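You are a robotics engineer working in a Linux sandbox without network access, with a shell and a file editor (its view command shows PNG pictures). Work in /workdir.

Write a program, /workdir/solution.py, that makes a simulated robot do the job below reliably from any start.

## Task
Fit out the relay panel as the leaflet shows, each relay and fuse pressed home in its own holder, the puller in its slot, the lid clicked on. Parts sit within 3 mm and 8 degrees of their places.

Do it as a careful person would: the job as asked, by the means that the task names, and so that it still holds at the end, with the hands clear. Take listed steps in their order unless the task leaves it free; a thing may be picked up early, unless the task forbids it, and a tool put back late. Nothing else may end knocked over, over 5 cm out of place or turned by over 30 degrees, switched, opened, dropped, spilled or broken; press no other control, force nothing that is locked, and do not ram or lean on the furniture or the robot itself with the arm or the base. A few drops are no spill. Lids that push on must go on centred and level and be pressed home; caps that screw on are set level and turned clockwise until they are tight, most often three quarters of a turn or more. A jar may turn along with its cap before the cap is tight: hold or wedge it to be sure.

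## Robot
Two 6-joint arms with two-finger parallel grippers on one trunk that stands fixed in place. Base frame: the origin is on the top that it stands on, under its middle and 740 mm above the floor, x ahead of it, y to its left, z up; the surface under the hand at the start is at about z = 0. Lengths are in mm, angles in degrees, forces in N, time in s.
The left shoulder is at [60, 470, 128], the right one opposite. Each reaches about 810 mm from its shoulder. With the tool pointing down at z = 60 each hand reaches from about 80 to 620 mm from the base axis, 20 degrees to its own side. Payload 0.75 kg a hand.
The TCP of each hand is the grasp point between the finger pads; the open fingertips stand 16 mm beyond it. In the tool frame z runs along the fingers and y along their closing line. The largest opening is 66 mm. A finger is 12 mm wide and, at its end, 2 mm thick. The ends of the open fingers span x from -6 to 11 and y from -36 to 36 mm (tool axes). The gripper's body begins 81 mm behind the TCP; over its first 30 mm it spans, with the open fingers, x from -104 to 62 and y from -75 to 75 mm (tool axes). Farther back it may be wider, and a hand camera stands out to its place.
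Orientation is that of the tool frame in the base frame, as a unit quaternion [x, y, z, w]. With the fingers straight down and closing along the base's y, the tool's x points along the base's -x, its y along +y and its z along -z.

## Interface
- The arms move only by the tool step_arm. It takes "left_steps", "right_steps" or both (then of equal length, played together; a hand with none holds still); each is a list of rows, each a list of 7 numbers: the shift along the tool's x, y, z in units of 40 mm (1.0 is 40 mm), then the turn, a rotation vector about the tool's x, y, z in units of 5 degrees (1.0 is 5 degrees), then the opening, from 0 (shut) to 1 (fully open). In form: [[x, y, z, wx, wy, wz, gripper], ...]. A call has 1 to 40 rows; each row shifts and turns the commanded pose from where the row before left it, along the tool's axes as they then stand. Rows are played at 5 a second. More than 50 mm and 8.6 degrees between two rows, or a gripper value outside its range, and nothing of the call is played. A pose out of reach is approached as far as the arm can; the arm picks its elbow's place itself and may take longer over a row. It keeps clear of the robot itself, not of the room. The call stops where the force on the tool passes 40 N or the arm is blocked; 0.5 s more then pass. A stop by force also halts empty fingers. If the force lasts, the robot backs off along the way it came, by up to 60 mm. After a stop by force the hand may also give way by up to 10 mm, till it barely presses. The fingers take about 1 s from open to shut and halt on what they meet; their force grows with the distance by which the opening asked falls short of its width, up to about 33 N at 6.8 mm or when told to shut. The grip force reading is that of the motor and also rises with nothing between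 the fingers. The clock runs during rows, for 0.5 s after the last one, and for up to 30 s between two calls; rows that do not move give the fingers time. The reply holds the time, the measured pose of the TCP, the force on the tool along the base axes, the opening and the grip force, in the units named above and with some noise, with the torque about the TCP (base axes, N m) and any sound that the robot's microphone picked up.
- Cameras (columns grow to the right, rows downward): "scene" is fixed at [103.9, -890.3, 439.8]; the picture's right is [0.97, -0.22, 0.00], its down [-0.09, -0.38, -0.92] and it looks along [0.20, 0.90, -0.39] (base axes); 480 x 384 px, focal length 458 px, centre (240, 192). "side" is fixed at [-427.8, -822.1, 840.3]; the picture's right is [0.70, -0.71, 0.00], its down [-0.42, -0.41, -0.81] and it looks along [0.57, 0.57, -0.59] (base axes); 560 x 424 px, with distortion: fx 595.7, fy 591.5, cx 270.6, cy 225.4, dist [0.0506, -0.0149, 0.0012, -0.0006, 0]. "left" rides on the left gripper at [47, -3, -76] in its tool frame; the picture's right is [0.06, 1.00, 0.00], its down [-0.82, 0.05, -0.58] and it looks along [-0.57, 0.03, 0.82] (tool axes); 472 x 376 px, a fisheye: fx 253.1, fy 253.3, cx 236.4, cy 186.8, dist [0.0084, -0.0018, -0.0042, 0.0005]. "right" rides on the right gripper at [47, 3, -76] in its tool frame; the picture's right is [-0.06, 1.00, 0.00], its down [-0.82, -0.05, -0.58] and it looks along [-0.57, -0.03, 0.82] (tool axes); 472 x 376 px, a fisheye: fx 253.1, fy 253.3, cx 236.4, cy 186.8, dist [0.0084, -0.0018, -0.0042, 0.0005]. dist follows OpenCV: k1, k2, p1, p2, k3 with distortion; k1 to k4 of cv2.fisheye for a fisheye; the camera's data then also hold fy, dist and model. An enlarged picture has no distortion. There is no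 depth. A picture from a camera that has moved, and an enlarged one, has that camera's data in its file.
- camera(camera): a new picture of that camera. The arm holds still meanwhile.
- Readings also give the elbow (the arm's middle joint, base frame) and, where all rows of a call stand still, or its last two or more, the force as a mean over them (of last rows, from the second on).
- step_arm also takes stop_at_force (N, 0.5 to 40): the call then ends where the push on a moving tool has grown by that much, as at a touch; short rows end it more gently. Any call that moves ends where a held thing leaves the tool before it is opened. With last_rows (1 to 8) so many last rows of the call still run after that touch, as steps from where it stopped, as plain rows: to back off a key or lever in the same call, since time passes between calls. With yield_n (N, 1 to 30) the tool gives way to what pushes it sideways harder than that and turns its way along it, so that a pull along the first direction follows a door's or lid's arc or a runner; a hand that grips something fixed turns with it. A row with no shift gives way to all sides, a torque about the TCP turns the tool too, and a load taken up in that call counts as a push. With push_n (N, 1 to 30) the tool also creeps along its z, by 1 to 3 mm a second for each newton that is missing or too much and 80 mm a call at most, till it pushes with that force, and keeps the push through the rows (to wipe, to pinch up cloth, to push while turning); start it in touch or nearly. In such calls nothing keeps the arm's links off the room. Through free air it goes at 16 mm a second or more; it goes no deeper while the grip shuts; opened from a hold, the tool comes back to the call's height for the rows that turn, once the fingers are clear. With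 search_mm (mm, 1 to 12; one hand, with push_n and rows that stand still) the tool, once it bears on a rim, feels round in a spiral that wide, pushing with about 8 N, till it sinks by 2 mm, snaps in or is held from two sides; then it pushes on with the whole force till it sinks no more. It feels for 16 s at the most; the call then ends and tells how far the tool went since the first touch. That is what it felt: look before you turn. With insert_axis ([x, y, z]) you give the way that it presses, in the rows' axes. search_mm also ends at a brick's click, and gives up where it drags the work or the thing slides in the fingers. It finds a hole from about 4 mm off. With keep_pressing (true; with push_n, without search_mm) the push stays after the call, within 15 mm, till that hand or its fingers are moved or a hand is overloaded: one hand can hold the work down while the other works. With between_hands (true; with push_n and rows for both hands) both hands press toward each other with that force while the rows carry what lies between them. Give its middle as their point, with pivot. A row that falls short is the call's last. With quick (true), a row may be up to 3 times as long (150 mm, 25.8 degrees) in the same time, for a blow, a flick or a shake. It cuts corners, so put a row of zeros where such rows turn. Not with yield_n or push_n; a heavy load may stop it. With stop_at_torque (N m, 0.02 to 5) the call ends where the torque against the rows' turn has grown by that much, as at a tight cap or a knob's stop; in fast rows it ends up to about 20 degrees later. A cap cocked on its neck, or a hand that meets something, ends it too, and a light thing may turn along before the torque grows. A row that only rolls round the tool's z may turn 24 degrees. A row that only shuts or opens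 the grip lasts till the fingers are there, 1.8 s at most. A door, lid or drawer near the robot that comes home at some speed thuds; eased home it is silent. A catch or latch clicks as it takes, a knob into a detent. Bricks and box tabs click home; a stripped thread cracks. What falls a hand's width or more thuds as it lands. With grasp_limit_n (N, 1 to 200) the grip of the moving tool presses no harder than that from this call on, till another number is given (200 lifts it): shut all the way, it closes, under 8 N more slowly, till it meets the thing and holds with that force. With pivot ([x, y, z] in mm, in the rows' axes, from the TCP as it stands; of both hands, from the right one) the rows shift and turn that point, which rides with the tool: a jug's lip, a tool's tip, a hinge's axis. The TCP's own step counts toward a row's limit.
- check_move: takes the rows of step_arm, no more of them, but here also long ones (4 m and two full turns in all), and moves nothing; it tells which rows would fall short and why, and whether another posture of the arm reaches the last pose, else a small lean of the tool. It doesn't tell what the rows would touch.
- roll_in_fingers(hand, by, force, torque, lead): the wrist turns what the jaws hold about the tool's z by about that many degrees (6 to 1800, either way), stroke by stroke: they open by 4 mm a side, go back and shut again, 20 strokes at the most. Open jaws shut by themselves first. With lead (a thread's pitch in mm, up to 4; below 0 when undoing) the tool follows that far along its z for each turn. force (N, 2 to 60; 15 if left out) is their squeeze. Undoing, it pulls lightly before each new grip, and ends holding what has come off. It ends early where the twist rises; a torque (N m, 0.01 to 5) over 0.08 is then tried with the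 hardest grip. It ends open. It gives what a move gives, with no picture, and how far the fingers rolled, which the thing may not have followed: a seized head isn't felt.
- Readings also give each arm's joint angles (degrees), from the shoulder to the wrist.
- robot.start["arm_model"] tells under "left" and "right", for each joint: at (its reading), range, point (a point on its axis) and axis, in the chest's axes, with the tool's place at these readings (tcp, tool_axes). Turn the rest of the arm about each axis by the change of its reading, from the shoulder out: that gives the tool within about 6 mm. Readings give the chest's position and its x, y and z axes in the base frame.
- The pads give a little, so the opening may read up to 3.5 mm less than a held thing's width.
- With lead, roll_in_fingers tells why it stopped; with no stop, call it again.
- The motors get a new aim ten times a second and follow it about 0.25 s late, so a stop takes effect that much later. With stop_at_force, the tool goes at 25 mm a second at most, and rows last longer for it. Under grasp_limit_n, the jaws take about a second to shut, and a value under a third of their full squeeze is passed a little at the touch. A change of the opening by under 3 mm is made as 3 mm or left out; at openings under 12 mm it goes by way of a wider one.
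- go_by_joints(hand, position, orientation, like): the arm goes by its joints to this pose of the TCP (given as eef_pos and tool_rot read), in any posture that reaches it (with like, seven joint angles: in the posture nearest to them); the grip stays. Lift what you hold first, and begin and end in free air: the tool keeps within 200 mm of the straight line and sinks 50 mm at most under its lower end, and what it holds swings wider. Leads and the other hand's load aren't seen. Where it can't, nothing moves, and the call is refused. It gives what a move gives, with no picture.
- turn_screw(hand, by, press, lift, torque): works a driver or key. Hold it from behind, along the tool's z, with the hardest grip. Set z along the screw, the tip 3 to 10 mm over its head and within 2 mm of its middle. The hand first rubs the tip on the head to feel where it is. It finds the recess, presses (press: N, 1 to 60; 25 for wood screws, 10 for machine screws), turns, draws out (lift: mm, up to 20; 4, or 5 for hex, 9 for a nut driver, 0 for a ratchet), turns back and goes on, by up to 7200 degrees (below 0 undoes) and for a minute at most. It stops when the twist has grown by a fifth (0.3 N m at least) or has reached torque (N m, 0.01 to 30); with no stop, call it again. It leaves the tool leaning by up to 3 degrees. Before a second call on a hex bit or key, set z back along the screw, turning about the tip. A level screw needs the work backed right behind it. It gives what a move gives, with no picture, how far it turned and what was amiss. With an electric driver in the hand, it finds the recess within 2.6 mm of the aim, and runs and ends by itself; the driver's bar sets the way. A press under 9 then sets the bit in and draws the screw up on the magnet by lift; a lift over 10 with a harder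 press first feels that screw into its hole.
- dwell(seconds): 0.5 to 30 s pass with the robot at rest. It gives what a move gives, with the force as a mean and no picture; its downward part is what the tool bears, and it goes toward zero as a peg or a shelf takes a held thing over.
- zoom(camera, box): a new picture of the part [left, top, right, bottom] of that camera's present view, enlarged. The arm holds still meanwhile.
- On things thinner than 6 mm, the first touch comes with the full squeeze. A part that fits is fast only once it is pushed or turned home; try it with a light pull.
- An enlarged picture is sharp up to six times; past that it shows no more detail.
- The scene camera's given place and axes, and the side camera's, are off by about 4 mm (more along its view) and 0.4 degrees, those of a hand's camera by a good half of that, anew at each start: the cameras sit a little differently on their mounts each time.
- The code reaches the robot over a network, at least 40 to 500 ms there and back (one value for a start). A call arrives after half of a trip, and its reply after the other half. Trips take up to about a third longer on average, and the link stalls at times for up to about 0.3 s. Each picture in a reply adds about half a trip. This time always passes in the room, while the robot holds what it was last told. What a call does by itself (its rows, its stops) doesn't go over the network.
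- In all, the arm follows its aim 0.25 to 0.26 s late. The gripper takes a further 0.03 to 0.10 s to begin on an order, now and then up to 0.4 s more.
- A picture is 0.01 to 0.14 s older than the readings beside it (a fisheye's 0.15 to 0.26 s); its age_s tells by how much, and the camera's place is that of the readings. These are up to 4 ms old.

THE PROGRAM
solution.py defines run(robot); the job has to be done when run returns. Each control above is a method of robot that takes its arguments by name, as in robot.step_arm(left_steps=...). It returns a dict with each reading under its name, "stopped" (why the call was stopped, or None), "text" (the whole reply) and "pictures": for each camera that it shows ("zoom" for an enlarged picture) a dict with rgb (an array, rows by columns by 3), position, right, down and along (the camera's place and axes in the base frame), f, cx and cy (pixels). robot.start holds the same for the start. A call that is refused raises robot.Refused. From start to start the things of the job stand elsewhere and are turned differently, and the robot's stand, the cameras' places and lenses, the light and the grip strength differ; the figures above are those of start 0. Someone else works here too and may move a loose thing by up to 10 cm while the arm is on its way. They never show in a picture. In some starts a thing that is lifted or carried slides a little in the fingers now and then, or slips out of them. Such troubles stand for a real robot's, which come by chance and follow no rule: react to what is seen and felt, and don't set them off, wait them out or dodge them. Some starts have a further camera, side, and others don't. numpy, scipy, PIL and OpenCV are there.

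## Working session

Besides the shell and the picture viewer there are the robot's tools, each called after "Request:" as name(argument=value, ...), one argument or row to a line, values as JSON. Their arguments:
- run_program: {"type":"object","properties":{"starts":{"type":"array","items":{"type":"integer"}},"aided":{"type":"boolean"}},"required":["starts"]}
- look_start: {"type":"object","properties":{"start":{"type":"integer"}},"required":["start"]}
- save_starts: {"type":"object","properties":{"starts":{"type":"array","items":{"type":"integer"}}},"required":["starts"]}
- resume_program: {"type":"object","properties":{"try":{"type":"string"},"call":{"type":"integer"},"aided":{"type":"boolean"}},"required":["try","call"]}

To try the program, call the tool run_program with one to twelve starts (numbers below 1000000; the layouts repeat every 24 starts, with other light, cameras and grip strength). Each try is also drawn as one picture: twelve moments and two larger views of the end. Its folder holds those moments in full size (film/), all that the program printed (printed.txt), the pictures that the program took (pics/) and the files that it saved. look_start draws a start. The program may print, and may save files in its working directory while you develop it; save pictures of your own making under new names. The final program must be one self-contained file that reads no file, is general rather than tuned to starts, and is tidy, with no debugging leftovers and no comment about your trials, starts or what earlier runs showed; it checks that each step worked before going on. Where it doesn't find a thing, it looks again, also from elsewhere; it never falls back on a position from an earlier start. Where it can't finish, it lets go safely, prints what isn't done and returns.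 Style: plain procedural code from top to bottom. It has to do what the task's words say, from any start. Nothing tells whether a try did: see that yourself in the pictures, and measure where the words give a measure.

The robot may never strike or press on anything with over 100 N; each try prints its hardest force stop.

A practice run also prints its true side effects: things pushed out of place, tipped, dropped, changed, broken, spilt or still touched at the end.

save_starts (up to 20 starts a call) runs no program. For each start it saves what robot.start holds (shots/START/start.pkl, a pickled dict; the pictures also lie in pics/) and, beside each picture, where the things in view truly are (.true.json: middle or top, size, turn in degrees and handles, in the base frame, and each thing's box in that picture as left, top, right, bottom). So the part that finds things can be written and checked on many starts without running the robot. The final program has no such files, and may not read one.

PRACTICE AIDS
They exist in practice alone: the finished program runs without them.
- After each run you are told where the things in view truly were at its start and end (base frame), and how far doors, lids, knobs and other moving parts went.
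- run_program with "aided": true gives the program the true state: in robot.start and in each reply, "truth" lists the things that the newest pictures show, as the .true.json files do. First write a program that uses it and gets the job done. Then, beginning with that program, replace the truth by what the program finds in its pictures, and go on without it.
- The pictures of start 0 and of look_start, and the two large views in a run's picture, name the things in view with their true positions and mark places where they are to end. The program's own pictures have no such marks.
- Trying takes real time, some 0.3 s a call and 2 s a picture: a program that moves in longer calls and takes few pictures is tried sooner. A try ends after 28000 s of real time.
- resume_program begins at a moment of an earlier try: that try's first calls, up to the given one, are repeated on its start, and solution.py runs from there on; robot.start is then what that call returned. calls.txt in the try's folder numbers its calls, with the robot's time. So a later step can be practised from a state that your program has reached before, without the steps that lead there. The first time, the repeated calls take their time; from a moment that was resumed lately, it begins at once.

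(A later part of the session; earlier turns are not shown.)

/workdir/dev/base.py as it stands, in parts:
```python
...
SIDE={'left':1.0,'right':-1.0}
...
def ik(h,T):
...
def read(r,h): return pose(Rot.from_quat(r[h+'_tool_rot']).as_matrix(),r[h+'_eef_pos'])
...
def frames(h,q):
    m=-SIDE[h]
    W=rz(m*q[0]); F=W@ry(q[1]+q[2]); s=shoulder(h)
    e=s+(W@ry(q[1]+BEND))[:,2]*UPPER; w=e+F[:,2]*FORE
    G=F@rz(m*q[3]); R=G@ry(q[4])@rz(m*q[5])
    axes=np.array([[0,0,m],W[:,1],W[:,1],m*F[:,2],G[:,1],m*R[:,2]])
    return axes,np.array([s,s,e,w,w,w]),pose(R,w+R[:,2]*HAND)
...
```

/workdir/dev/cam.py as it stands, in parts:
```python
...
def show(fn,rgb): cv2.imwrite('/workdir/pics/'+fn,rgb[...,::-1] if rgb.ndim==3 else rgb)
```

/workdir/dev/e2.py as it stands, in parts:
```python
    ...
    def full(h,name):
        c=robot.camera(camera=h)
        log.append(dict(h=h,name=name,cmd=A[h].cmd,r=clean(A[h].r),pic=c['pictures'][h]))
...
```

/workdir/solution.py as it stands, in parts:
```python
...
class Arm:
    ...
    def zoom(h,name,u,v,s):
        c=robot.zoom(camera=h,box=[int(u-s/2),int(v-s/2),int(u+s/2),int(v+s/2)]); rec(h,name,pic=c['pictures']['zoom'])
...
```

View /workdir/pics/m.png

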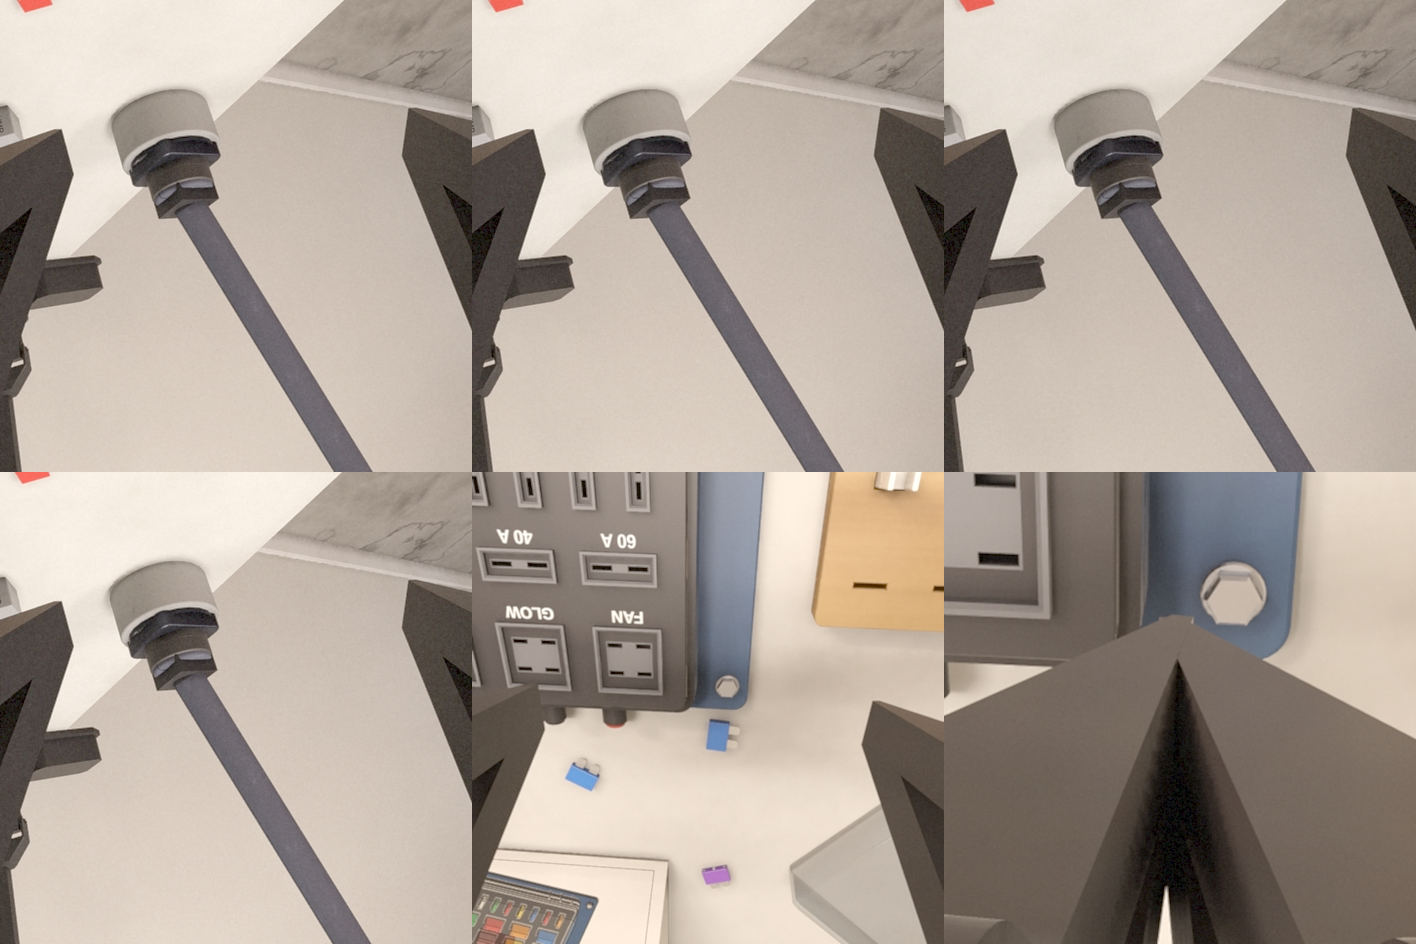

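```bash
cd /workdir/dev; cat e1.py | head -40; python3 - <<'E'
from cam import *
np.set_printoptions(precision=2,suppress=True,linewidth=200)
def gr(h,q):
    A,P,T=frames(h,q)
    g=lambda c:np.einsum('ij,ij->i',A,np.cross(c-P,[0,0,-1.]))/1000
    e=P[2]; w=P[3]
    a=g(w+T[:3,2]*100); b=g(w); c=g(e); b[3:]=0; c[2:]=0
    return a,b,c,g(w+T[:3,0]*100)
for run in ('005_start0','005_start8'):
  L=pickle.load(open(f'../runs/{run}/log.pkl','rb'))
  for h in SIDE:
    S=[l for l in L if l['h']==h]
    Q=np.array([ik(h,read(l['r'],h)) for l in S]); C=np.array([ik(h,l['cmd']) for l in S])
    D=np.degrees(C-Q)[1:]; dq=np.degrees(np.diff(C,axis=0)); s=np.sign(dq)
    G=np.array([gr(h,q) for q in Q])[1:]
    print(run,h,len(S))
    for j in range(6):
        m=np.abs(dq[:,j])>2
        g=(G[:,0,j]+(0.8*G[:,1,j] if j<3 else 0)+(0.5*G[:,2,j] if j<2 else 0))*9.81
        A=np.c_[g,s[:,j],s[:,j]*np.abs(g)][m]
        x=np.linalg.lstsq(np.r_[A,np.diag([.05,0,.1])],np.r_[D[m,j],0,0,0],rcond=None)[0]
        print('  j',j,m.sum(),x,'rms',(A@x-D[m,j]).std().round(2),'g range',g.min().round(1),g.max().round(1))
E
```

```text
def run(robot):
    log=[]
    A={h:Arm(robot,h) for h in SIDE}
    park={h:pose(toolR(0,0),[300,330*SIDE[h],230]) for h in SIDE}
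    rng=np.random.default_rng(1)
    A['left'].go(park['left'])
    for h in ('right','left'):
        a=A[h]; views=[]
        while len(views)<(26 if h=='right' else 14):
            yaw=rng.uniform(-180,180); tilt=rng.choice([0,20,35,45]); 
            R=toolR(yaw,tilt,rng.uniform(-8,8))
            tgt=np.array([295+rng.uniform(-30,30),-45+rng.uniform(-70,70),30])
            d=rng.uniform(150,230)
            ax=R@np.array([-0.45,0,0.89])
            p=tgt-ax*d-R@np.array([47,0,-76])
            T=pose(R,p); q=ik(h,T)
            w=p-R[:,2]*200
            cam=p+R@np.array([-104,0,-100])
            if ok(q) and p[2]>95 and cam[2]>85 and cam[0]<470 and w[0]<430 and w[0]>130 and cam[0]>110: views.append((q,T))
        views.sort(key=lambda v:v[0][5])
        for q,T in views:
            up=a.cmd.copy(); 
            r=a.go(T,hold=2)
            c=robot.camera(camera=h)
            log.append(dict(h=h,cmd=T,r=clean(r),pic=c['pictures'][h]))
        a.go(park[h])
    pickle.dump(log,open('log.pkl','wb'))
005_start0 left 14
  j 0 11 [0.   0.28 0.  ] rms 0.22 g range 0.0 0.0
  j 1 13 [-0.04 -0.58  0.13] rms 0.15 g range 7.9 11.2
  j 2 13 [-0.    2.33 -0.34] rms 0.23 g range 5.1 5.7
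  j 3 9 [-0.46  0.09 -0.11] rms 0.11 g range -0.7 0.3
  j 4 12 [-0.34  0.18  0.08] rms 0.2 g range -0.1 0.6
  j 5 13 [0.   0.27 0.  ] rms 0.21 g range -0.0 0.0
005_start0 right 26
  j 0 23 [ 0.   -1.17  0.  ] rms 2.61 g range 0.0 0.0
  j 1 23 [-0.28 -0.36  0.27] rms 3.81 g range 5.3 11.1
  j 2 24 [  0.57 -15.49   3.3 ] rms 5.75 g range 4.9 5.4
  j 3 24 [ 2.97  0.14 -1.25] rms 2.74 g range -0.6 0.6
  j 4 24 [ -5.91   2.86 -12.98] rms 7.83 g range -0.4 0.6
  j 5 20 [ 0.    9.53 -0.  ] rms 6.45 g range -0.0 0.0
005_start8 left 14
  j 0 11 [0.   0.13 0.  ] rms 0.15 g range 0.0 0.0
  j 1 13 [-0.07 -0.88  0.15] rms 0.24 g range 7.9 11.3
  j 2 13 [ 0.07 -9.    1.74] rms 0.31 g range 5.1 5.6
  j 3 9 [-0.46 -0.08  0.12] rms 0.19 g range -0.7 0.3
  j 4 12 [-0.45 -0.11  0.64] rms 0.26 g range -0.1 0.6
  j 5 13 [-0.    0.31 -0.  ] rms 0.25 g range -0.0 0.0
005_start8 right 26
  j 0 23 [ 0.   -1.21  0.  ] rms 2.66 g range 0.0 0.0
  j 1 23 [-0.29 -0.54  0.3 ] rms 3.99 g range 5.3 11.1
  j 2 24 [  0.57 -17.71   3.75] rms 6.02 g range 4.8 5.4
  j 3 24 [ 3.06  0.17 -1.55] rms 2.73 g range -0.6 0.6
  j 4 24 [ -6.81   3.   -14.2 ] rms 8.06 g range -0.4 0.6
  j 5 20 [0.   9.68 0.  ] rms 6.57 g range -0.0 0.0
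```

```bash
cd /workdir; cat runs/009_start0/pics/121_zoom.json; echo; cat runs/009_start0/pics/059_right.json; echo; ls runs/009_start0; head -c 600 runs/009_start0/calls.txt; cd dev; python3 - <<'E'
import pickle,numpy as np,json,glob
np.set_printoptions(precision=2,suppress=True,linewidth=200)
F,H,Cs=pickle.load(open('ba.pkl','rb')); print(H)
a=np.radians(0.0)
for f in F: print(f['k'],f.get('t',''),np.array(f['c'])*1.0105,np.array(f['s'])*1.0105,f.get('th'))
s=pickle.load(open('../shots/3/start.pkl','rb')); print(s.keys()); print(s['arm_model'])
zs=set()
for f in glob.glob('../shots/*/pics/*.true.json'):
    for t in json.load(open(f)): zs.add((t['name'].split()[-1],t['foot_top_z'][0]))
print(sorted(zs))
E
```

```text
{"position": [421.1, -172.5, 167.4], "right": [0.3901, 0.9199, -0.0391], "down": [0.8935, -0.368, 0.2572], "along": [0.2222, -0.1353, -0.9655], "f": 850.4, "cx": 237.3, "cy": 371.9, "age_s": 0.196}
{"position": [283.6, -93.5, 143.3], "right": [0.998, -0.0481, -0.0414], "down": [-0.0512, -0.9956, -0.0778], "along": [-0.0374, 0.0797, -0.9961], "f": 253.1, "cx": 236.4, "cy": 186.8, "fy": 253.3, "dist": [0.0084, -0.0018, -0.0042, 0.0005], "model": "fisheye", "age_s": 0.22}
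calls.txt
film
film.png
log.pkl
pics
printed.txt
solution.py
1 1.7 s go_by_joints
2 1.7 s check_move
3 1.8 s check_move
4 1.9 s check_move
5 2.0 s check_move
6 2.1 s check_move
7 2.2 s check_move
8 2.3 s check_move
9 2.4 s check_move
10 4.4 s go_by_joints
11 5.5 s dwell
12 6.6 s dwell
13 7.7 s dwell
14 8.4 s step_arm
15 9.4 s step_arm
16 10.3 s step_arm
17 11.1 s step_arm
18 12.2 s dwell
19 13.3 s dwell
20 14.4 s dwell
21 15.2 s step_arm
22 16.0 s step_arm
23 16.8 s step_arm
24 17.6 s step_arm
25 18.6 s dwell
26 19.7 s dwell
27 20.8 s dwell
28 21.6 s step_arm
29 22.7 s dwell
30 23.8 s dwell
31 24.9 s dwell
32 25.6 s step_arm
33 26.4 s step_arm
34 27.2 s3.4316949550861175
cube  [37.82 84.75] [31.33 31.33] None
cube  [37.72 37.7 ] [31.33 31.33] None
cube  [37.51 -9.38] [31.33 31.33] None
micro  [ 37.31 -50.31] [26.17 18.59] None
micro  [ 37.14 -87.16] [26.17 18.59] None
maxi  [-4.18 82.87] [12.23 32.64] None
maxi  [-4.35 36.8 ] [12.23 32.64] None
maxi  [-4.49 -9.24] [12.23 32.64] None
maxi  [ -4.63 -55.19] [12.23 32.64] None
slot  [ -4.72 -92.96] [11.62 15.06] None
mini  [-39.08  92.92] [22.23  8.49] None
mini  [-39.14  69.93] [22.23  8.49] None
mini  [-39.19  46.91] [22.23  8.49] None
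mini  [-39.25  23.88] [22.23  8.49] None
mini  [-39.33   0.88] [22.23  8.49] None
mini  [-39.41 -22.09] [22.23  8.49] None
mini  [-39.46 -45.11] [22.23  8.49] None
mini  [-39.5  -68.03] [22.23  8.49] None
mini  [-39.6  -90.94] [22.23  8.49] None
text FAN [17.09 84.94] [ 5.76 14.85] None
text GLOW [17.01 37.81] [ 5.56 23.34] None
text PUMP [16.87 -9.35] [ 5.76 21.73] None
text HORN [ 19.15 -50.18] [ 4.55 17.48] None
text LAMP [ 19.09 -87.46] [ 4.75 17.89] None
text 60 A [-15.28  83.17] [ 5.56 15.06] None
text 40 A [-15.43  37.11] [ 5.56 14.85] None
text 50 A [-15.55  -8.89] [ 5.56 14.85] None
text 30 A [-15.71 -54.83] [ 5.56 14.85] None
text 5 [-55.4   93.25] [5.36 4.55] None
text 10 [-55.49  69.89] [5.36 7.38] None
text 15 [-55.51  46.86] [5.76 7.78] None
text 20 [-55.5   24.19] [5.36 8.19] None
text 10 [-55.67   0.85] [5.36 7.38] None
text 30 [-55.71 -21.78] [5.15 8.19] None
text 25 [-55.7  -44.72] [5.36 8.19] None
text 15 [-55.79 -68.06] [5.76 7.78] None
text 3 [-55.92 -90.63] [5.15 4.55] None
dict_keys(['stopped', 'text', 'clock', 'left_eef_pos', 'left_tool_rot', 'left_contact_force', 'left_wrist_torque', 'left_grip_width', 'left_gripper_force', 'left_joint angles', 'left_elbow', 'right_eef_pos', 'right_tool_rot', 'right_contact_force', 'right_wrist_torque', 'right_grip_width', 'right_gripper_force', 'right_joint angles', 'right_elbow', 'chest position', 'chest axes', 'pictures', 'arm_model'])
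{'left': {'at': [9.79, -7.68, 0.0, 95.89, -0.04, 93.01, 9.81], 'range': [[-175.0, 175.0], [-104.0, 70.0], [0.0, 0.0], [2.0, 178.0], [-175.0, 175.0], [-105.0, 126.0], [-175.0, 175.0]], 'point': [[60.0, 470.0, -48.0], [60.0, 470.0, 0.0], [60.0, 470.0, 0.0], [78.7, 466.8, 305.3], [275.7, 432.8, 311.5], [374.2, 415.8, 314.6], [372.0, 416.2, 209.9]], 'axis': [[0.0, 0.0, -1.0], [0.1701, 0.9854, 0.0], [0.0, 0.0, 0.0], [0.1701, 0.9854, 0.0], [-0.985, 0.17, -0.0311], [0.1701, 0.9854, 0.0008], [0.021, -0.0044, 0.9998]], 'slides': [False, False, False, False, False, False, False], 'tcp': [370.0, 416.7, 114.9], 'tool_axes': [[-0.9998, -0.0012, 0.0202], [-0.0011, 1.0, 0.0044], [-0.0202, 0.0044, -0.9998]]}, 'right': {'at': [0.08, -3.68, 0.0, 99.35, -0.02, 85.54, 0.23], 'range': [[-175.0, 175.0], [-104.0, 70.0], [0.0, 0.0], [2.0, 178.0], [-175.0, 175.0], [-105.0, 126.0], [-175.0, 175.0]], 'point': [[60.0, -470.0, -48.0], [60.0, -470.0, 0.0], [60.0, -470.0, 0.0], [100.2, -469.9, 303.2], [299.2, -469.7, 283.5], [398.7, -469.5, 273.6], [396.5, -469.6, 168.9]], 'axis': [[0.0, 0.0, 1.0], [-0.0013, 1.0, 0.0], [0.0, 0.0, 0.0], [-0.0013, 1.0, 0.0], [0.9951, 0.0013, -0.0987], [-0.0014, 1.0, -0.0004], [-0.021, -0.0004, -0.9998]], 'slides': [False, False, False, False, False, False, False], 'tcp': [394.6, -469.6, 73.9], 'tool_axes': [[-0.9998, 0.0035, 0.0202], [0.0035, 1.0, -0.0005], [-0.0202, -0.0004, -0.9998]]}}Traceback (most recent call last):
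  File "<stdin>", line 9, in <module>
TypeError: string indices must be integers, not 'str'
```

```bash
mkdir -p /workdir/dev/src; cd /workdir/dev/src
cat > 10_geom.py <<'E'
import cv2
import numpy as np
from scipy import ndimage
from scipy.optimize import least_squares
from scipy.spatial.transform import Rotation

# ---------------------------------------------------------------- geometry

HANDS = ("right", "left")
SIDE = {"left": 1.0, "right": -1.0}
UPPER_ARM, UPPER_BEND, FOREARM, WRIST_TO_TCP = 305.94, np.radians(11.31), 300.0, 199.75
JOINT_LOW = np.radians([-100, -98, 32, -168, 16, -168])
JOINT_HIGH = np.radians([74.5, 65, 171, 168, 120, 168])
TIP = np.array([0, 0, 16.0])
LENS = np.array([47.0, 0, -76])
DOWN = np.diag([-1.0, 1, -1])
UP = np.array([0, 0, 1.0])


def rx(a):
    c, s = np.cos(a), np.sin(a)
    return np.array([[1, 0, 0], [0, c, -s], [0, s, c]])


def ry(a):
    c, s = np.cos(a), np.sin(a)
    return np.array([[c, 0, s], [0, 1, 0], [-s, 0, c]])


def rz(a):
    c, s = np.cos(a), np.sin(a)
    return np.array([[c, -s, 0], [s, c, 0], [0, 0, 1]])


def pose(R, p):
    T = np.eye(4)
    T[:3, :3], T[:3, 3] = R, p
    return T


def inv(T):
    return pose(T[:3, :3].T, -T[:3, :3].T @ T[:3, 3])


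def apply(T, points):
    return np.asarray(points, float) @ T[:3, :3].T + T[:3, 3]


def shifted(T, by):
    return pose(T[:3, :3], T[:3, 3] + by)


def twist(v):
    """The pose of a shift (mm) and a rotation vector (degrees)."""
    return pose(cv2.Rodrigues(np.radians(v[3:6]))[0], v[:3])


def turn_of(R):
    """The rotation vector of R in degrees."""
    return np.degrees(Rotation.from_matrix(R[:3, :3]).as_rotvec())


def between(A, B, share):
    turn = twist(np.r_[0, 0, 0, turn_of(A[:3, :3].T @ B[:3, :3]) * share])
    return shifted(A @ turn, (B[:3, 3] - A[:3, 3]) * share)


def tool_turn(yaw, tilt, lean=0.0):
    """Tool axes: yaw is the heading of its -x, tilt lifts the camera side, lean lifts one finger."""
    return rz(np.radians(yaw)) @ ry(np.radians(tilt)) @ rx(np.radians(lean)) @ DOWN


def shoulder(hand):
    return np.array([60, 470 * SIDE[hand], 128.0])


def chain(hand, q):
    """The joints' axes, a point on each, and the tool's pose."""
    m = -SIDE[hand]
    waist = rz(m * q[0])
    fore = waist @ ry(q[1] + q[2])
    root = shoulder(hand)
    elbow = root + (waist @ ry(q[1] + UPPER_BEND))[:, 2] * UPPER_ARM
    wrist = elbow + fore[:, 2] * FOREARM
    rolled = fore @ rz(m * q[3])
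    R = rolled @ ry(q[4]) @ rz(m * q[5])
    axes = np.array([m * UP, waist[:, 1], waist[:, 1], m * fore[:, 2], rolled[:, 1], m * R[:, 2]])
    return axes, np.array([root, root, elbow, wrist, wrist, wrist]), pose(R, wrist + R[:, 2] * WRIST_TO_TCP)


def forward(hand, q):
    return chain(hand, q)[2]


def inverse(hand, T):
    """Joint angles for the tool pose T, elbow up; NaN if it is too far."""
    m = -SIDE[hand]
    w = T[:3, 3] - T[:3, 2] * WRIST_TO_TCP - shoulder(hand)
    c = (w @ w - UPPER_ARM ** 2 - FOREARM ** 2) / (2 * UPPER_ARM * FOREARM)
    if abs(c) > 1:
        return np.full(6, np.nan)
    waist, bend = np.arctan2(w[1], w[0]), np.arccos(c)
    upper = np.arctan2(np.hypot(w[0], w[1]), w[2]) - np.arctan2(FOREARM * np.sin(bend), UPPER_ARM + FOREARM * c)
    M = (rz(waist) @ ry(upper + bend)).T @ T[:3, :3]
    return np.array([m * waist, upper - UPPER_BEND, bend + UPPER_BEND, m * np.arctan2(M[1, 2], M[0, 2]),
                     np.arccos(np.clip(M[2, 2], -1, 1)), m * np.arctan2(M[2, 1], -M[2, 0])])


def lever(hand, q, point):
    """How a point of the tool moves with each joint (3 x 6, mm per radian)."""
    axes, roots, _ = chain(hand, q)
    return np.cross(axes, point - roots).T


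def project(picture, points):
    """Pixels of points given in the camera's own frame."""
    X = np.asarray(points, float)
    k = picture.get("dist")
    if picture.get("model") == "fisheye":
        r = np.hypot(X[..., 0], X[..., 1]) + 1e-9
        t = np.arctan2(r, X[..., 2])
        t2 = t * t
        s = t * (1 + t2 * (k[0] + t2 * (k[1] + t2 * (k[2] + t2 * k[3])))) / r
        x, y = X[..., 0] * s, X[..., 1] * s
    else:
        z = np.maximum(X[..., 2], 1e-3)
        x, y = X[..., 0] / z, X[..., 1] / z
    return np.stack([picture["cx"] - 0.5 + picture["f"] * x,
                     picture["cy"] - 0.5 + picture.get("fy", picture["f"]) * y], -1)


def sample(image, pixels):
    uv = pixels.astype(np.float32)
    return cv2.remap(image, uv[..., 0], uv[..., 1], cv2.INTER_LINEAR, borderMode=cv2.BORDER_REPLICATE)


def inside(picture, pixels, margin=0):
    rows, columns = picture["rgb"].shape[:2]
    u, v = pixels[..., 0], pixels[..., 1]
    return (u >= margin) & (u <= columns - 1 - margin) & (v >= margin) & (v <= rows - 1 - margin)


def stated_camera(picture):
    u, _, v = np.linalg.svd(np.stack([picture["right"], picture["down"], picture["along"]], 1))
    return pose(u @ v, picture["position"])

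E
cat > 20_arm.py <<'E'

# ---------------------------------------------------------------- arms
# Poses are true ones. Each arm's readings are off by joint offsets that are learned from the
# panel, and each joint trails its command by a sag and a friction band that are fed forward.

STIFFNESS = np.array([110, 250, 150, 45, 75, 15.0])
ARM = {}
LINK = {}


def read_pose(reply, hand):
    return pose(Rotation.from_quat(reply[hand + "_tool_rot"]).as_matrix(), reply[hand + "_eef_pos"])


def note(reply):
    for hand in HANDS:
        arm = ARM[hand]
        arm["q"] = inverse(hand, read_pose(reply, hand))
        arm["width"] = reply[hand + "_grip_width"]
        arm["force"] = np.array(reply.get(hand + "_mean force", reply[hand + "_contact_force"]))
    LINK["heard"] += reply["text"].lower().count("click")
    return reply


def wake_arms(robot):
    LINK.update(robot=robot, heard=0)
    for hand in HANDS:
        T = read_pose(robot.start, hand)
        ARM[hand] = dict(command=T, aim=inverse(hand, T), way=np.zeros(6), bias=np.zeros(6), grip=1.0,
                         offsets=np.zeros(6), mount=np.zeros(6), lens=robot.start["pictures"][hand],
                         camera=inv(T) @ stated_camera(robot.start["pictures"][hand]))
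    note(robot.start)


def joints_for(hand, T):
    return inverse(hand, T) - ARM[hand]["offsets"]


def tool_at(hand, q=None):
    return forward(hand, (ARM[hand]["q"] if q is None else q) + ARM[hand]["offsets"])


def within_limits(q, spare=0.0):
    return bool(np.all(q > JOINT_LOW + np.radians(spare)) and np.all(q < JOINT_HIGH - np.radians(spare)))


def lag(hand, q, way):
    """How far the command has to lead the joints when they last moved the given way."""
    axes, roots, T = chain(hand, q)
    load = np.zeros(6)
    for mass, place, carried_by in ((1.0, roots[3] + 100 * T[:3, 2], 6), (0.8, roots[3], 3), (0.5, roots[2], 2)):
        load[:carried_by] += mass * 9.81e-3 * (np.cross(axes, place - roots) @ -UP)[:carried_by]
    sag = -load * [0, 0.06, 0.08, 0.45, 0.4, 0]
    band = np.array([0.26, 0.065 * abs(load[1]), 0.45, 0.15, 0.18, 0.3])
    return np.radians(sag + band * way) + ARM[hand]["bias"]


def row_between(A, B, grip):
    step = inv(A) @ B
    return [float(v) for v in (*step[:3, 3] / 40, *turn_of(step) / 5, grip)]


def resync(hand):
    """Makes the arm's command known again by giving it an absolute one at the place where it stands."""
    arm = ARM[hand]
    q = np.clip(arm["q"] + lag(hand, arm["q"], 0.0), JOINT_LOW, JOINT_HIGH)
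    T = forward(hand, q)
    note(LINK["robot"].go_by_joints(hand=hand, position=T[:3, 3].tolist(),
                                    orientation=Rotation.from_matrix(T[:3, :3]).as_quat().tolist(),
                                    like=np.degrees(np.insert(q, 2, 0)).tolist()))
    arm.update(command=T, aim=arm["q"], way=np.zeros(6))


def play(hand, commands, rest=0, **options):
    """Sends commanded poses as rows; tells whether all were played."""
    arm = ARM[hand]
    commands = list(commands) + [commands[-1] if len(commands) else arm["command"]] * rest
    for first in range(0, len(commands), 40):
        part = [arm["command"]] + commands[first:first + 40]
        rows = [row_between(A, B, arm["grip"]) for A, B in zip(part, part[1:])]
        reply = note(LINK["robot"].step_arm(**{hand + "_steps": rows}, **options))
        arm["command"] = part[-1]
        if reply["stopped"] or "out of reach" in reply["text"]:
            arm.update(command=read_pose(reply, hand), aim=arm["q"], way=np.zeros(6))
            return False
    return True


def follow(hand, path, rest=1, free=True, push=None, **options):
    """Runs along joint angles, one row each. In free air the lag that is left over is learned."""
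    arm = ARM[hand]
    commands = []
    last = arm["q"] if free else arm["aim"]
    for k, q in enumerate(path):
        moved = np.abs(q - last) > np.radians(0.03)
        arm["way"] = np.where(moved, np.sign(q - last), arm["way"])
        last = np.where(moved, q, last)
        extra = 0.0 if push is None else push * (k + 1) / len(path)
        commands.append(forward(hand, q + lag(hand, q, arm["way"]) + extra))
    arm["aim"] = path[-1]
    smooth, previous = [], arm["command"]
    for T in commands:
        step = inv(previous) @ T
        count = int(max(np.linalg.norm(step[:3, 3]) / 49, np.linalg.norm(turn_of(step)) / 8.5)) + 1
        smooth += [between(previous, T, (i + 1) / count) for i in range(count)]
        previous = T
    done = play(hand, smooth, rest, **options)
    if done and free:
        arm["bias"] = np.clip(arm["bias"] + 0.8 * (path[-1] - arm["q"]), -0.02, 0.02)
    return done


def joint_path(hand, start, goal, step=36.0, turn=6.8):
    """Rows along a straight line in joint space, slowing toward the end."""
    shares = np.linspace(0, 1, 13)
    poses = [forward(hand, start + (goal - start) * s) for s in shares]
    rows = np.cumsum([0] + [max(np.linalg.norm(B[:3, 3] - A[:3, 3]) / step, np.linalg.norm(turn_of(inv(A) @ B)) / turn,
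                                1e-6) for A, B in zip(poses, poses[1:])])
    marks = np.linspace(0, rows[-1], int(rows[-1] + 0.4) + 2)[1:]
    if rows[-1] > 1.5:
        marks = np.insert(marks, -1, marks[-1] - 0.25)
    return [start + (goal - start) * s for s in np.interp(marks, rows, shares)]


def line_path(hand, start, goal, step=15.0):
    count = int(max(np.linalg.norm(goal[:3, 3] - start[:3, 3]) / step, np.linalg.norm(turn_of(inv(start) @ goal)) / 5)) + 1
    return [joints_for(hand, between(start, goal, (i + 1) / count)) for i in range(count)]


def go_line(hand, T, step=15.0, **options):
    return follow(hand, line_path(hand, tool_at(hand), T, step), **options)


def set_grip(hand, opening, rest=1, **options):
    """Opens the fingers to so many mm."""
    ARM[hand]["grip"] = float(np.clip(opening / 66.0, 0, 1))
    play(hand, [], rest, **options)
    return ARM[hand]["width"]


def correction(hand, q, offsets, mount):
    """What turns the camera's stated pose into its true one."""
    about_lens = shifted(np.eye(4), LENS)
    return forward(hand, q + offsets) @ about_lens @ twist(mount) @ inv(about_lens) @ inv(forward(hand, q))


def camera_of(picture):
    arm = ARM[picture["hand"]]
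    return correction(picture["hand"], picture["q"], arm["offsets"], arm["mount"]) @ stated_camera(picture)


def photo(hand, target=None, span=None):
    """A picture of the hand's camera: all of it, or enlarged to so many mm around a point."""
    robot, arm = LINK["robot"], ARM[hand]
    if target is None:
        picture = note(robot.camera(camera=hand))["pictures"][hand]
    else:
        C = correction(hand, arm["q"], arm["offsets"], arm["mount"]) @ forward(hand, arm["q"]) @ arm["camera"]
        point = apply(inv(C), target)
        rows, columns = arm["lens"]["rgb"].shape[:2]
        half = int(np.clip(arm["lens"]["f"] * span / np.linalg.norm(point) / 2, 36, 150))
        u, v = np.clip(project(arm["lens"], point), half, [columns - half, rows - half]).astype(int).tolist()
        picture = note(robot.zoom(camera=hand, box=[u - half, v - half, u + half, v + half]))["pictures"]["zoom"]
    return dict(picture, hand=hand, q=arm["q"])

E
cat > 30_panel.py <<'E'

# ---------------------------------------------------------------- the panel
# Panel frame: origin in the middle of its top, x away from the robot, y to the left.

COLLAR_HEIGHT = 3.45
RIM = {"cube": (31.3, 31.3), "micro": (26.2, 18.6), "maxi": (12.2, 32.6), "mini": (22.2, 8.5), "puller": (11.6, 15.1)}
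PRINT_X = {"cube": 17.3, "micro": 19.75, "maxi": -15.1, "mini": -55.2}

# name, kind, place on the panel, the label printed by it and that label's height and width
HOLDERS = [
    ("black relay", "cube", (38, 84), "FAN", (5.8, 14.9)),
    ("yellow relay", "cube", (38, 37), "GLOW", (5.6, 23.3)),
    ("grey relay", "cube", (38, -10), "PUMP", (5.8, 21.7)),
    ("small brown relay", "micro", (38, -51), "HORN", (4.6, 17.5)),
    ("small blue relay", "micro", (38, -88), "LAMP", (4.7, 17.9)),
    ("large blue fuse", "maxi", (-4, 82), "60 A", (5.6, 15.0)),
    ("large orange fuse", "maxi", (-4, 36), "40 A", (5.6, 14.9)),
    ("large red fuse", "maxi", (-4, -10), "50 A", (5.6, 14.9)),
    ("large green fuse", "maxi", (-4, -56), "30 A", (5.6, 14.9)),
    ("small orange fuse", "mini", (-39, 92), "5", (5.4, 4.5)),
    ("small red fuse", "mini", (-39, 69), "10", (5.4, 7.4)),
    ("small blue fuse", "mini", (-39, 46), "15", (5.8, 7.8)),
    ("small yellow fuse", "mini", (-39, 23), "20", (5.4, 8.2)),
    ("small red fuse", "mini", (-39, 0), "10", (5.4, 7.4)),
    ("small green fuse", "mini", (-39, -23), "30", (5.2, 8.2)),
    ("small white fuse", "mini", (-39, -46), "25", (5.4, 8.2)),
    ("small blue fuse", "mini", (-39, -69), "15", (5.8, 7.8)),
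    ("small purple fuse", "mini", (-39, -92), "3", (5.2, 4.5)),
    ("fuse puller", "puller", (-4, -94), "", None),
]
PANEL = {}


def mark_template(size, text, blur, cell):
    """What a holder's rim or a printed label looks like from above."""
    half = [int(np.ceil((s / 2 + (1.0 if text else 1.5)) / cell)) for s in size]
    X, Y = np.meshgrid(*[(np.arange(8 * n + 4) - 4 * n - 1.5) * cell / 4 for n in half], indexing="ij")
    if text:
        sheet = np.zeros((120, 420), np.uint8)
        cv2.putText(sheet, text, (20, 90), cv2.FONT_HERSHEY_SIMPLEX, 3, 255, 12, cv2.LINE_AA)
        x, y, w, h = cv2.boundingRect(sheet)
        image = sample(sheet, np.stack([x + w / 2 - 0.5 + Y * w / size[1], y + h / 2 - 0.5 + X * h / size[0]], -1)) / 255
    else:
        image = np.abs(np.maximum(np.abs(X) - size[0] / 2, np.abs(Y) - size[1] / 2)) < 1.0
    image = cv2.resize(image.astype(np.float32), (2 * half[1] + 1, 2 * half[0] + 1), interpolation=cv2.INTER_AREA)
    return cv2.GaussianBlur(image, (0, 0), blur / cell, borderType=cv2.BORDER_CONSTANT)


def draw_panel():
    """Templates of the single marks, and a rough one of the whole top."""
    marks, whole = [], np.zeros((131, 221), np.float32)
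    for index, (_, kind, (x, y), text, size) in enumerate(HOLDERS):
        found = [((x, y, COLLAR_HEIGHT), RIM[kind], "")]
        if text:
            found.append(((PRINT_X[kind], y + (0.0 if text[0] == "1" or kind in ("cube", "micro") else 0.2), 0), size, text))
        for place, extent, words in found:
            marks.append(dict(holder=index, place=np.array(place), text=words, image=mark_template(extent, words, 0.5, 0.25)))
            small = mark_template(extent, words, 0.8, 1.0) * (1.0 if words else 0.5)
            i, j = round(65 - place[0]) - small.shape[0] // 2, round(110 - place[1]) - small.shape[1] // 2
            whole[i:i + small.shape[0], j:j + small.shape[1]] += small
    PANEL.update(marks=marks, whole=whole - cv2.GaussianBlur(whole, (0, 0), 3), sights=[], filled={})


def peak(scores):
    """The best score and its place, to a fraction of a cell, from the middle of the array."""
    _, best, _, (j, i) = cv2.minMaxLoc(scores)
    if not (0 < i < scores.shape[0] - 1 and 0 < j < scores.shape[1] - 1):
        return -1.0, np.zeros(2)
    fine = [0.5 * (a - b) / (a - 2 * best + b - 1e-9)
            for a, b in (scores[[i - 1, i + 1], j], scores[i, [j - 1, j + 1]])]
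    return best, np.array([i, j]) + fine - (np.array(scores.shape) - 1) / 2


def plan_view(picture, image, to_camera, middle, shape, cell):
    """The image laid on a level plane: rows run along -x, columns along -y."""
    X, Y = np.meshgrid(*[-(np.arange(n) - (n - 1) / 2) * cell for n in shape], indexing="ij")
    return sample(image, project(picture, apply(to_camera, np.stack([X, Y, 0 * X], -1) + middle)))


def brightness(picture):
    return np.sqrt(picture["rgb"].mean(2, dtype=np.float32))


def rough_panel(picture, C, reach, turns, heights):
    """Corrects a camera pose in the panel's frame by matching the whole top."""
    grey, whole = brightness(picture), PANEL["whole"]
    best = (-np.inf, C)
    for height in heights:
        for turn in turns:
            tried = twist([0, 0, height, 0, 0, turn]) @ C
            view = plan_view(picture, grey, inv(tried), (0, 0, 1), np.array(whole.shape) + 2 * reach, 1.0)
            view = np.clip(view - cv2.GaussianBlur(view, (0, 0), 3), -1, 1)
            score, place = peak(cv2.matchTemplate(view, whole, cv2.TM_CCORR))
            if score > best[0]:
                best = (score, shifted(tried, [*place, 0]))
    return best[1]


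def fine_panel(picture, C, reaches=(6, 4, 2.5)):
    """Fits a camera pose in the panel's frame to the marks; gives it with the number that agree."""
    grey, agreed = brightness(picture), 0
    scale = 253 / picture["f"]
    for reach in reaches:
        to_camera, places, pixels = inv(C), [], []
        for mark in PANEL["marks"]:
            covered = not mark["text"] and mark["holder"] in PANEL["filled"]
            if covered or not inside(picture, project(picture, apply(to_camera, mark["place"])), 5):
                continue
            view = plan_view(picture, grey, to_camera, mark["place"], np.array(mark["image"].shape) + int(8 * reach), 0.25)
            score, place = peak(cv2.matchTemplate(view, mark["image"], cv2.TM_CCOEFF_NORMED))
            if score > (0.55 if mark["text"] else 0.35):
                places.append(mark["place"])
                pixels.append(project(picture, apply(to_camera, mark["place"] - [*place * 0.25, 0])))
        if len(places) < 5:
            return C, 0

        def misfit(v):
            seen = project(picture, apply(inv(twist(v) @ C), places))
            return np.r_[scale * (seen - pixels).ravel(), v[:3] * 0.01, v[3:] * 0.05]

        fit = least_squares(misfit, np.zeros(6), loss="cauchy", f_scale=(reach / 3.2) ** 1.7, max_nfev=12)
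        C = twist(fit.x) @ C
        agreed = int(np.sum(np.hypot(*fit.fun[:-6].reshape(-1, 2).T) < 0.6))
    return C, agreed


def sight_panel(picture, reach=0, turns=range(-6, 7, 2), least=12):
    """The camera's pose in the panel's frame, kept for the calibration; None if the panel doesn't show."""
    C = inv(PANEL["pose"]) @ camera_of(picture)
    if reach:
        C = rough_panel(picture, C, reach, turns, (-10, 0, 10))
    C, agreed = fine_panel(picture, C)
    if agreed < least:
        return None
    PANEL["sights"].append((picture["hand"], picture["q"], stated_camera(picture), C))
    return C


def calibrate():
    """Fits both arms' joint offsets, their cameras' mounts and the panel's pose to all sightings."""
    def unpack(v):
        return twist([*v[:3], 0, 0, v[3]]), {hand: (np.radians(w[:6]), w[6:]) for hand, w in zip(HANDS, v[4:].reshape(2, 12))}

    def misfit(v):
        panel, arms = unpack(v)
        errors = []
        for hand, q, stated, seen in PANEL["sights"]:
            error = correction(hand, q, *arms[hand]) @ stated @ inv(panel @ seen)
            tip = apply(forward(hand, q), TIP)
            errors += [(apply(error, tip) - tip) / 0.4, np.degrees(cv2.Rodrigues(error[:3, :3])[0][:, 0]) / 0.2]
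        return np.r_[np.ravel(errors), v[4:] / np.tile([3] * 6 + [2.5] * 3 + [0.35] * 3, 2), (v[2] - PANEL_HEIGHT) / 1.0]

    start = np.r_[PANEL["pose"][:3, 3], turn_of(PANEL["pose"])[2],
                  *[np.r_[np.degrees(ARM[hand]["offsets"]), ARM[hand]["mount"]] for hand in HANDS]]
    fit = least_squares(misfit, start, loss="soft_l1", f_scale=2.0, max_nfev=15)
    PANEL["pose"], arms = unpack(fit.x)
    for hand in HANDS:
        ARM[hand]["offsets"], ARM[hand]["mount"] = arms[hand]
    return fit.fun[:6 * len(PANEL["sights"])].reshape(-1, 6)


PANEL_HEIGHT = 35.0
E
cat > ../build.py <<'E'
import sys,glob,os
d=os.path.dirname(os.path.abspath(__file__))
src=''.join(open(f).read() for f in sorted(glob.glob(d+'/src/*.py')))
open(d+'/lib.py','w').write(src)
if len(sys.argv)>1:
    extra=''.join(open(d+'/'+f).read() for f in sys.argv[1:] if f!='final')
    open(d+'/../solution.py','w').write(src+extra)
E
cat > ../devlog.py <<'E'

import pickle, time, os, traceback
np.set_printoptions(precision=2, suppress=True, linewidth=200)
class Proxy:
    def __init__(s, robot):
        s.r = robot; s.start = robot.start; s.Refused = robot.Refused; s.log = []; s.n = 0
    def __getattr__(s, name):
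        f = getattr(s.r, name)
        def call(**kw):
            s.n += 1
            r = f(**kw)
            s.log.append(dict(n=s.n, name=name, kw=kw, r={k: v for k, v in r.items() if k != 'pictures'}))
            s.last = r
            return r
        return call
KEEP = []
def keep(name, **kw): KEEP.append(dict(name=name, n=LINK['robot'].n, **kw))
def state(): return pickle.loads(pickle.dumps(dict(ARM=ARM, PANEL=PANEL, **{k: globals()[k] for k in ('ROOM','PARTS') if k in globals()})))
def restore(st):
    for k, v in st.items():
        globals()[k].clear()
        (globals()[k].update if isinstance(v, dict) else globals()[k].extend)(v)
def run(robot):
    p = Proxy(robot); t = time.time(); c = time.process_time()
    try: main(p)
    except Exception: traceback.print_exc(); print(traceback.format_exc()[-1500:])
    finally:
        pickle.dump(dict(log=p.log, keep=KEEP, start=robot.start), open('log.pkl', 'wb'))
        print('calls', p.n, 'clock', p.log[-1]['r']['clock'] if p.log else 0, 'real', round(time.time() - t), 'cpu', round(time.process_time() - c))
E
cd ..; cat > e5.py <<'E'
def go(hand,T,rest=2):
    q=joints_for(hand,T); assert within_limits(q),np.degrees(q)
    return follow(hand,joint_path(hand,ARM[hand]['q'],q),rest=rest)
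def viewing(target,yaw,tilt,distance):
    R=tool_turn(yaw,tilt); return pose(R,np.array(target)-R@(np.array([-0.57,0,0.82])*distance+LENS))
def park(hand): go(hand,pose(tool_turn(0,0),[300,450*SIDE[hand],250]),rest=0)
def main(robot):
    wake_arms(robot); draw_panel()
    print(os.getcwd(), os.path.exists('/workdir/dev/lib.py'))
    PANEL['pose']=pose(np.eye(3),[295,-20,PANEL_HEIGHT])
    park('left')
    first=True
    for hand in HANDS:
        s=SIDE[hand]
        for yaw,tilt,d,dy in ((0,10,250,0),(50,30,200,-30),(90,40,190,40),(130,25,220,0),(170,15,200,30),(90,0,200,-20),(-40,5,230,30),(-100,-5,220,30),(-170,20,200,30)):
            T=viewing(apply(PANEL['pose'],[0,dy*s,0]),-s*yaw,tilt,d)
            q=joints_for(hand,T)
            if not within_limits(q): print('skip',hand,yaw,np.degrees(q)); continue
            go(hand,T); p=photo(hand)
            C=sight_panel(p,120,range(-18,19,3)) if first else sight_panel(p,40)
            keep('cal',pic=p,C=C)
            if C is None: print('no panel',hand,yaw); continue
            if first:
                P=camera_of(p)@inv(C); PANEL['pose']=twist([P[0,3],P[1,3],PANEL_HEIGHT,0,0,turn_of(P)[2]]); first=False
            e=calibrate()
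        print(hand,np.degrees(ARM[hand]['offsets']),ARM[hand]['mount'],e.std(0),PANEL['pose'][:3,3],turn_of(PANEL['pose']))
        park(hand)
    keep('state',st=state())
    # gripper pictures
    go('right',viewing([300,100,230],90,-35,330) )
    for yaw,g in ((0,66),(0,19),(90,19),(90,66)):
        ARM['left']['grip']=g/66
        go('left',pose(tool_turn(yaw,0),[300,100,200]),rest=4)
        keep('grip',pic=photo('right',[300,100,290],330),T=tool_at('left'),w=ARM['left']['width'])
        keep('grip',pic=photo('right',[300,100,215],110),T=tool_at('left'),w=ARM['left']['width'])
    keep('state',st=state())
E
python3 build.py devlog.py e5.py; python3 - <<'E'
import sys; sys.path.insert(0,'/workdir')
from solution import *
for hand in HANDS:
    s=SIDE[hand]
    for yaw,tilt,d,dy in ((0,10,250,0),(50,30,200,-30),(90,40,190,40),(130,25,220,0),(170,15,200,30),(90,0,200,-20),(-40,5,230,30),(-100,-5,220,30),(-170,20,200,30)):
        T=viewing([295,-20+dy*s,35],-s*yaw,tilt,d); q=inverse(hand,T)
        print(hand,yaw,T[:3,3].round(),apply(T,[-104,0,-100]).round(),np.degrees(q).round(),within_limits(q))
T=viewing([300,100,230],90,-35,330); print(T,np.degrees(inverse('right',T)))
E
```

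```text
right 0 [223. -20. 179.] [343. -20. 259.] [66. 28. 61.  9. 96. 67.] True
right 50 [286.  -1. 145.] [376. 107. 179.] [nan nan nan nan nan nan] False
right 90 [295. -56. 136.] [295.  88. 145.] [nan nan nan nan nan nan] False
right 130 [312. -41. 163.] [225.  64. 209.] [ 68.  38.  48. -23. 105. -65.] True
right 170 [336. -57. 137.] [212. -35. 207.] [  62.   25.   73.  -15.   77. -105.] True
right 90 [295. -67. 123.] [295.  37. 223.] [ 60.  23.  78.   0.  79. -30.] True
right -40 [238.  -2. 155.] [324. -75. 245.] [ 67.  28.  64.   5.  87. 107.] True
right -100 [310.  36. 132.] [294. -58. 241.] [nan nan nan nan nan nan] False
right -170 [327. -44. 141.] [197. -67. 199.] [  64.   21.   80.  -17.   68. -121.] True
left 0 [223. -20. 179.] [343. -20. 259.] [ 68.  38.  43.  10. 103.  70.] True
left 50 [286. -39. 145.] [ 376. -147.  179.] [nan nan nan nan nan nan] False
left 90 [295.  16. 136.] [ 295. -128.  145.] [nan nan nan nan nan nan] False
left 130 [312.   1. 163.] [ 225. -104.  209.] [nan nan nan nan nan nan] False
left 170 [336.  17. 137.] [212.  -5. 207.] [  64.   33.   60.  -15.   83. -105.] True
left 90 [295.  27. 123.] [295. -77. 223.] [ 62.  30.  66.  -0.  84. -28.] True
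left -40 [238. -38. 155.] [324.  35. 245.] [ 69.  38.  46.   5.  94. 109.] True
left -100 [310. -76. 132.] [294.  18. 241.] [nan nan nan nan nan nan] False
left -170 [327.   4. 141.] [197.  27. 199.] [  66.   29.   67.  -17.   73. -120.] True
[[  -0.     -1.      0.    300.  ]
 [  -0.82    0.      0.57 -127.2 ]
 [  -0.57    0.     -0.82  308.48]
 [   0.      0.      0.      1.  ]] [ 43.56  -4.95  87.28  25.68  73.6  -48.47]
```

```bash
cd /workdir/dev; sed -i 's/-s\*yaw,tilt,d/s*yaw,tilt,d/; s/for yaw,tilt,d,dy in (.*/for yaw,tilt,d,dy in VIEWS:/' e5.py; sed -i '1i VIEWS=((90,20,260,30),(90,50,260,30),(90,35,180,-30),(135,30,210,30),(180,10,200,40),(20,35,190,50),(-10,10,230,50),(-90,-15,230,50),(-110,-30,280,30))' e5.py; python3 build.py devlog.py e5.py; python3 - <<'E'
import sys; sys.path.insert(0,'/workdir')
from solution import *
for hand in HANDS:
    s=SIDE[hand]
    for yaw,tilt,d,dy in VIEWS:
        T=viewing([295,-20+dy*s,35],s*yaw,tilt,d); q=inverse(hand,T)
        print(hand,yaw,T[:3,3].round(),apply(T,[-104,0,-100]).round(),np.degrees(q).round(),within_limits(q))
E
```

```text
right 90 [295.  -2. 199.] [ 295. -134.  257.] [ 60.  21.  69.  10.  73. 148.] True
right 90 [295. -90. 201.] [ 295. -234.  185.] [ 44.  -3. 113.  52.  44. 103.] True
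right 90 [295.  14. 126.] [ 295. -128.  148.] [ 58.  19.  90.  27.  43. 132.] True
right 135 [306. -39. 155.] [ 206. -139.  189.] [  64.   10.   96.  -13.   46. -154.] True
right 180 [346. -60. 133.] [226. -60. 214.] [  59.   26.   73.   -9.   77. -120.] True
right 20 [291. -68. 136.] [ 425. -117.  158.] [47. 30. 71. 32. 93. 65.] True
right -10 [233. -81. 160.] [351. -60. 241.] [62. 18. 80.  8. 89. 52.] True
right -90 [ 295. -180.  122.] [ 295. -106.  246.] [ 45.  -1. 113.  12.  58. -50.] True
right -110 [ 355. -214.  112.] [ 341. -176.  250.] [ 26.   7. 109.  33.  64. -99.] True
left 90 [295. -38. 199.] [295.  94. 257.] [ 62.  29.  55.  10.  77. 151.] True
left 90 [295.  50. 201.] [295. 194. 185.] [ 49.   2. 107.  50.  41. 109.] True
left 90 [295. -54. 126.] [295.  88. 148.] [ 60.  26.  80.  24.  45. 138.] True
left 135 [306.  -1. 155.] [206.  99. 189.] [  66.   17.   87.  -14.   49. -152.] True
left 180 [346.  20. 133.] [226.  20. 214.] [  61.   34.   59.   -9.   82. -118.] True
left 20 [291.  28. 136.] [425.  77. 158.] [50. 37. 60. 33. 96. 70.] True
left -10 [233.  41. 160.] [351.  20. 241.] [65. 25. 68.  8. 93. 55.] True
left -90 [295. 140. 122.] [295.  66. 246.] [ 50.   5. 106.  11.  58. -45.] True
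left -110 [355. 174. 112.] [341. 136. 250.] [ 32.  11. 104.  33.  63. -93.] True
```

Request:
run_program(
  starts=[0],
)

```text
start 0: the program crashed; ended at 7 s after 3 calls; force stops 0; side effects: none; picture: runs/010_start0/film.png
truly, at the start (base frame, mm): fuse puller middle [253.0, 169.0, 22.0], turned -90.0 degrees; black relay middle [113.0, -308.0, 14.0], turned 94.0 degrees; yellow relay middle [329.0, -166.0, 20.0], turned -77.0 degrees; grey relay middle [150.0, 24.0, 14.0], turned 129.0 degrees; small brown relay middle [443.0, -183.0, 8.0], turned -4.0 degrees; small blue relay middle [378.0, -448.0, 8.0], turned -29.0 degrees; large blue fuse middle [412.0, -346.0, 4.0], turned -99.0 degrees; large orange fuse middle [163.0, -374.0, 4.0], turned -78.0 degrees; large red fuse middle [375.0, -227.0, 4.0], turned 143.0 degrees; large green fuse middle [399.0, -100.0, 4.0], turned -52.0 degrees; small orange fuse middle [279.0, 383.0, 3.0], turned -108.0 degrees; small red fuse middle [122.0, 339.0, 3.0], turned -132.0 degrees; small blue fuse middle [420.0, 13.0, 3.0], turned 62.0 degrees; small yellow fuse middle [107.0, 131.0, 3.0], turned 59.0 degrees; small red fuse middle [172.0, -122.0, 3.0], turned -139.0 degrees; small green fuse middle [454.0, -97.0, 3.0], turned 70.0 degrees
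truly, at the end (base frame, mm): fuse puller middle [253.0, 169.0, 22.0], turned -90.0 degrees; black relay middle [113.0, -308.0, 14.0], turned 94.0 degrees; yellow relay middle [329.0, -166.0, 20.0], turned -77.0 degrees; grey relay middle [150.0, 24.0, 14.0], turned 129.0 degrees; small brown relay middle [443.0, -183.0, 8.0], turned -4.0 degrees; small blue relay middle [378.0, -448.0, 8.0], turned -29.0 degrees; large blue fuse middle [412.0, -346.0, 4.0], turned -99.0 degrees; large orange fuse middle [163.0, -374.0, 4.0], turned -78.0 degrees; large red fuse middle [375.0, -227.0, 4.0], turned 143.0 degrees; large green fuse middle [399.0, -100.0, 4.0], turned -52.0 degrees; small orange fuse middle [279.0, 383.0, 3.0], turned -108.0 degrees; small red fuse middle [122.0, 339.0, 3.0], turned -132.0 degrees; small blue fuse middle [420.0, 13.0, 3.0], turned 62.0 degrees; small yellow fuse middle [107.0, 131.0, 3.0], turned 59.0 degrees; small red fuse middle [172.0, -122.0, 3.0], turned -139.0 degrees; small green fuse middle [454.0, -97.0, 3.0], turned 70.0 degrees
/workdir/runs/010_start0 True
Traceback (most recent call last):
  File "solution.py", line 498, in run
    try: main(p)
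         ~~~~^^^
  File "solution.py", line 522, in main
    go(hand,T); p=photo(hand)
                  ~~~~~^^^^^^
  File "solution.py", line 302, in photo
    picture = note(robot.camera(camera=hand))["pictures"][hand]
              ~~~~^^^^^^^^^^^^^^^^^^^^^^^^^^^
  File "solution.py", line 164, in note
    arm["q"] = inverse(hand, read_pose(reply, hand))
                             ~~~~~~~~~^^^^^^^^^^^^^
  File "solution.py", line 158, in read_pose
    return pose(Rotation.from_quat(reply[hand + "_tool_rot"]).as_matrix(), reply[hand + "_eef_pos"])
                                   ~~~~~^^^^^^^^^^^^^^^^^^^^
KeyError: 'right_tool_rot'
Traceback (most recent call last):
  File "solution.py", line 498, in run
    try: main(p)
         ~~~~^^^
  File "solution.py", line 522, in main
    go(hand,T); p=photo(hand)
                  ~~~~~^^^^^^
  File "solution.py", line 302, in photo
    picture = note(robot.camera(camera=hand))["pictures"][hand]
              ~~~~^^^^^^^^^^^^^^^^^^^^^^^^^^^
  File "solution.py", line 164, in note
    arm["q"] = inverse(hand, read_pose(reply, hand))
                             ~~~~~~~~~^^^^^^^^^^^^^
  File "solution.py", line 158, in read_pose
    return pose(Rotation.from_quat(reply[hand + "_tool_rot"]).as_matrix(), reply[hand + "_eef_pos"])
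                                   ~~~~~^^^^^^^^^^^^^^^^^^^^
KeyError: 'right_tool_rot'

Traceback (most recent call last):
  File "solution.py", line 502, in run
    print('calls', p.n, 'clock', p.log[-1]['r']['clock'] if p.log else 0, 'real', round(time.time() - t), 'cpu', round(time.process_time() - c))
                                 ~~~~~~~~~~~~~~^^^^^^^^^
KeyError: 'clock'
```

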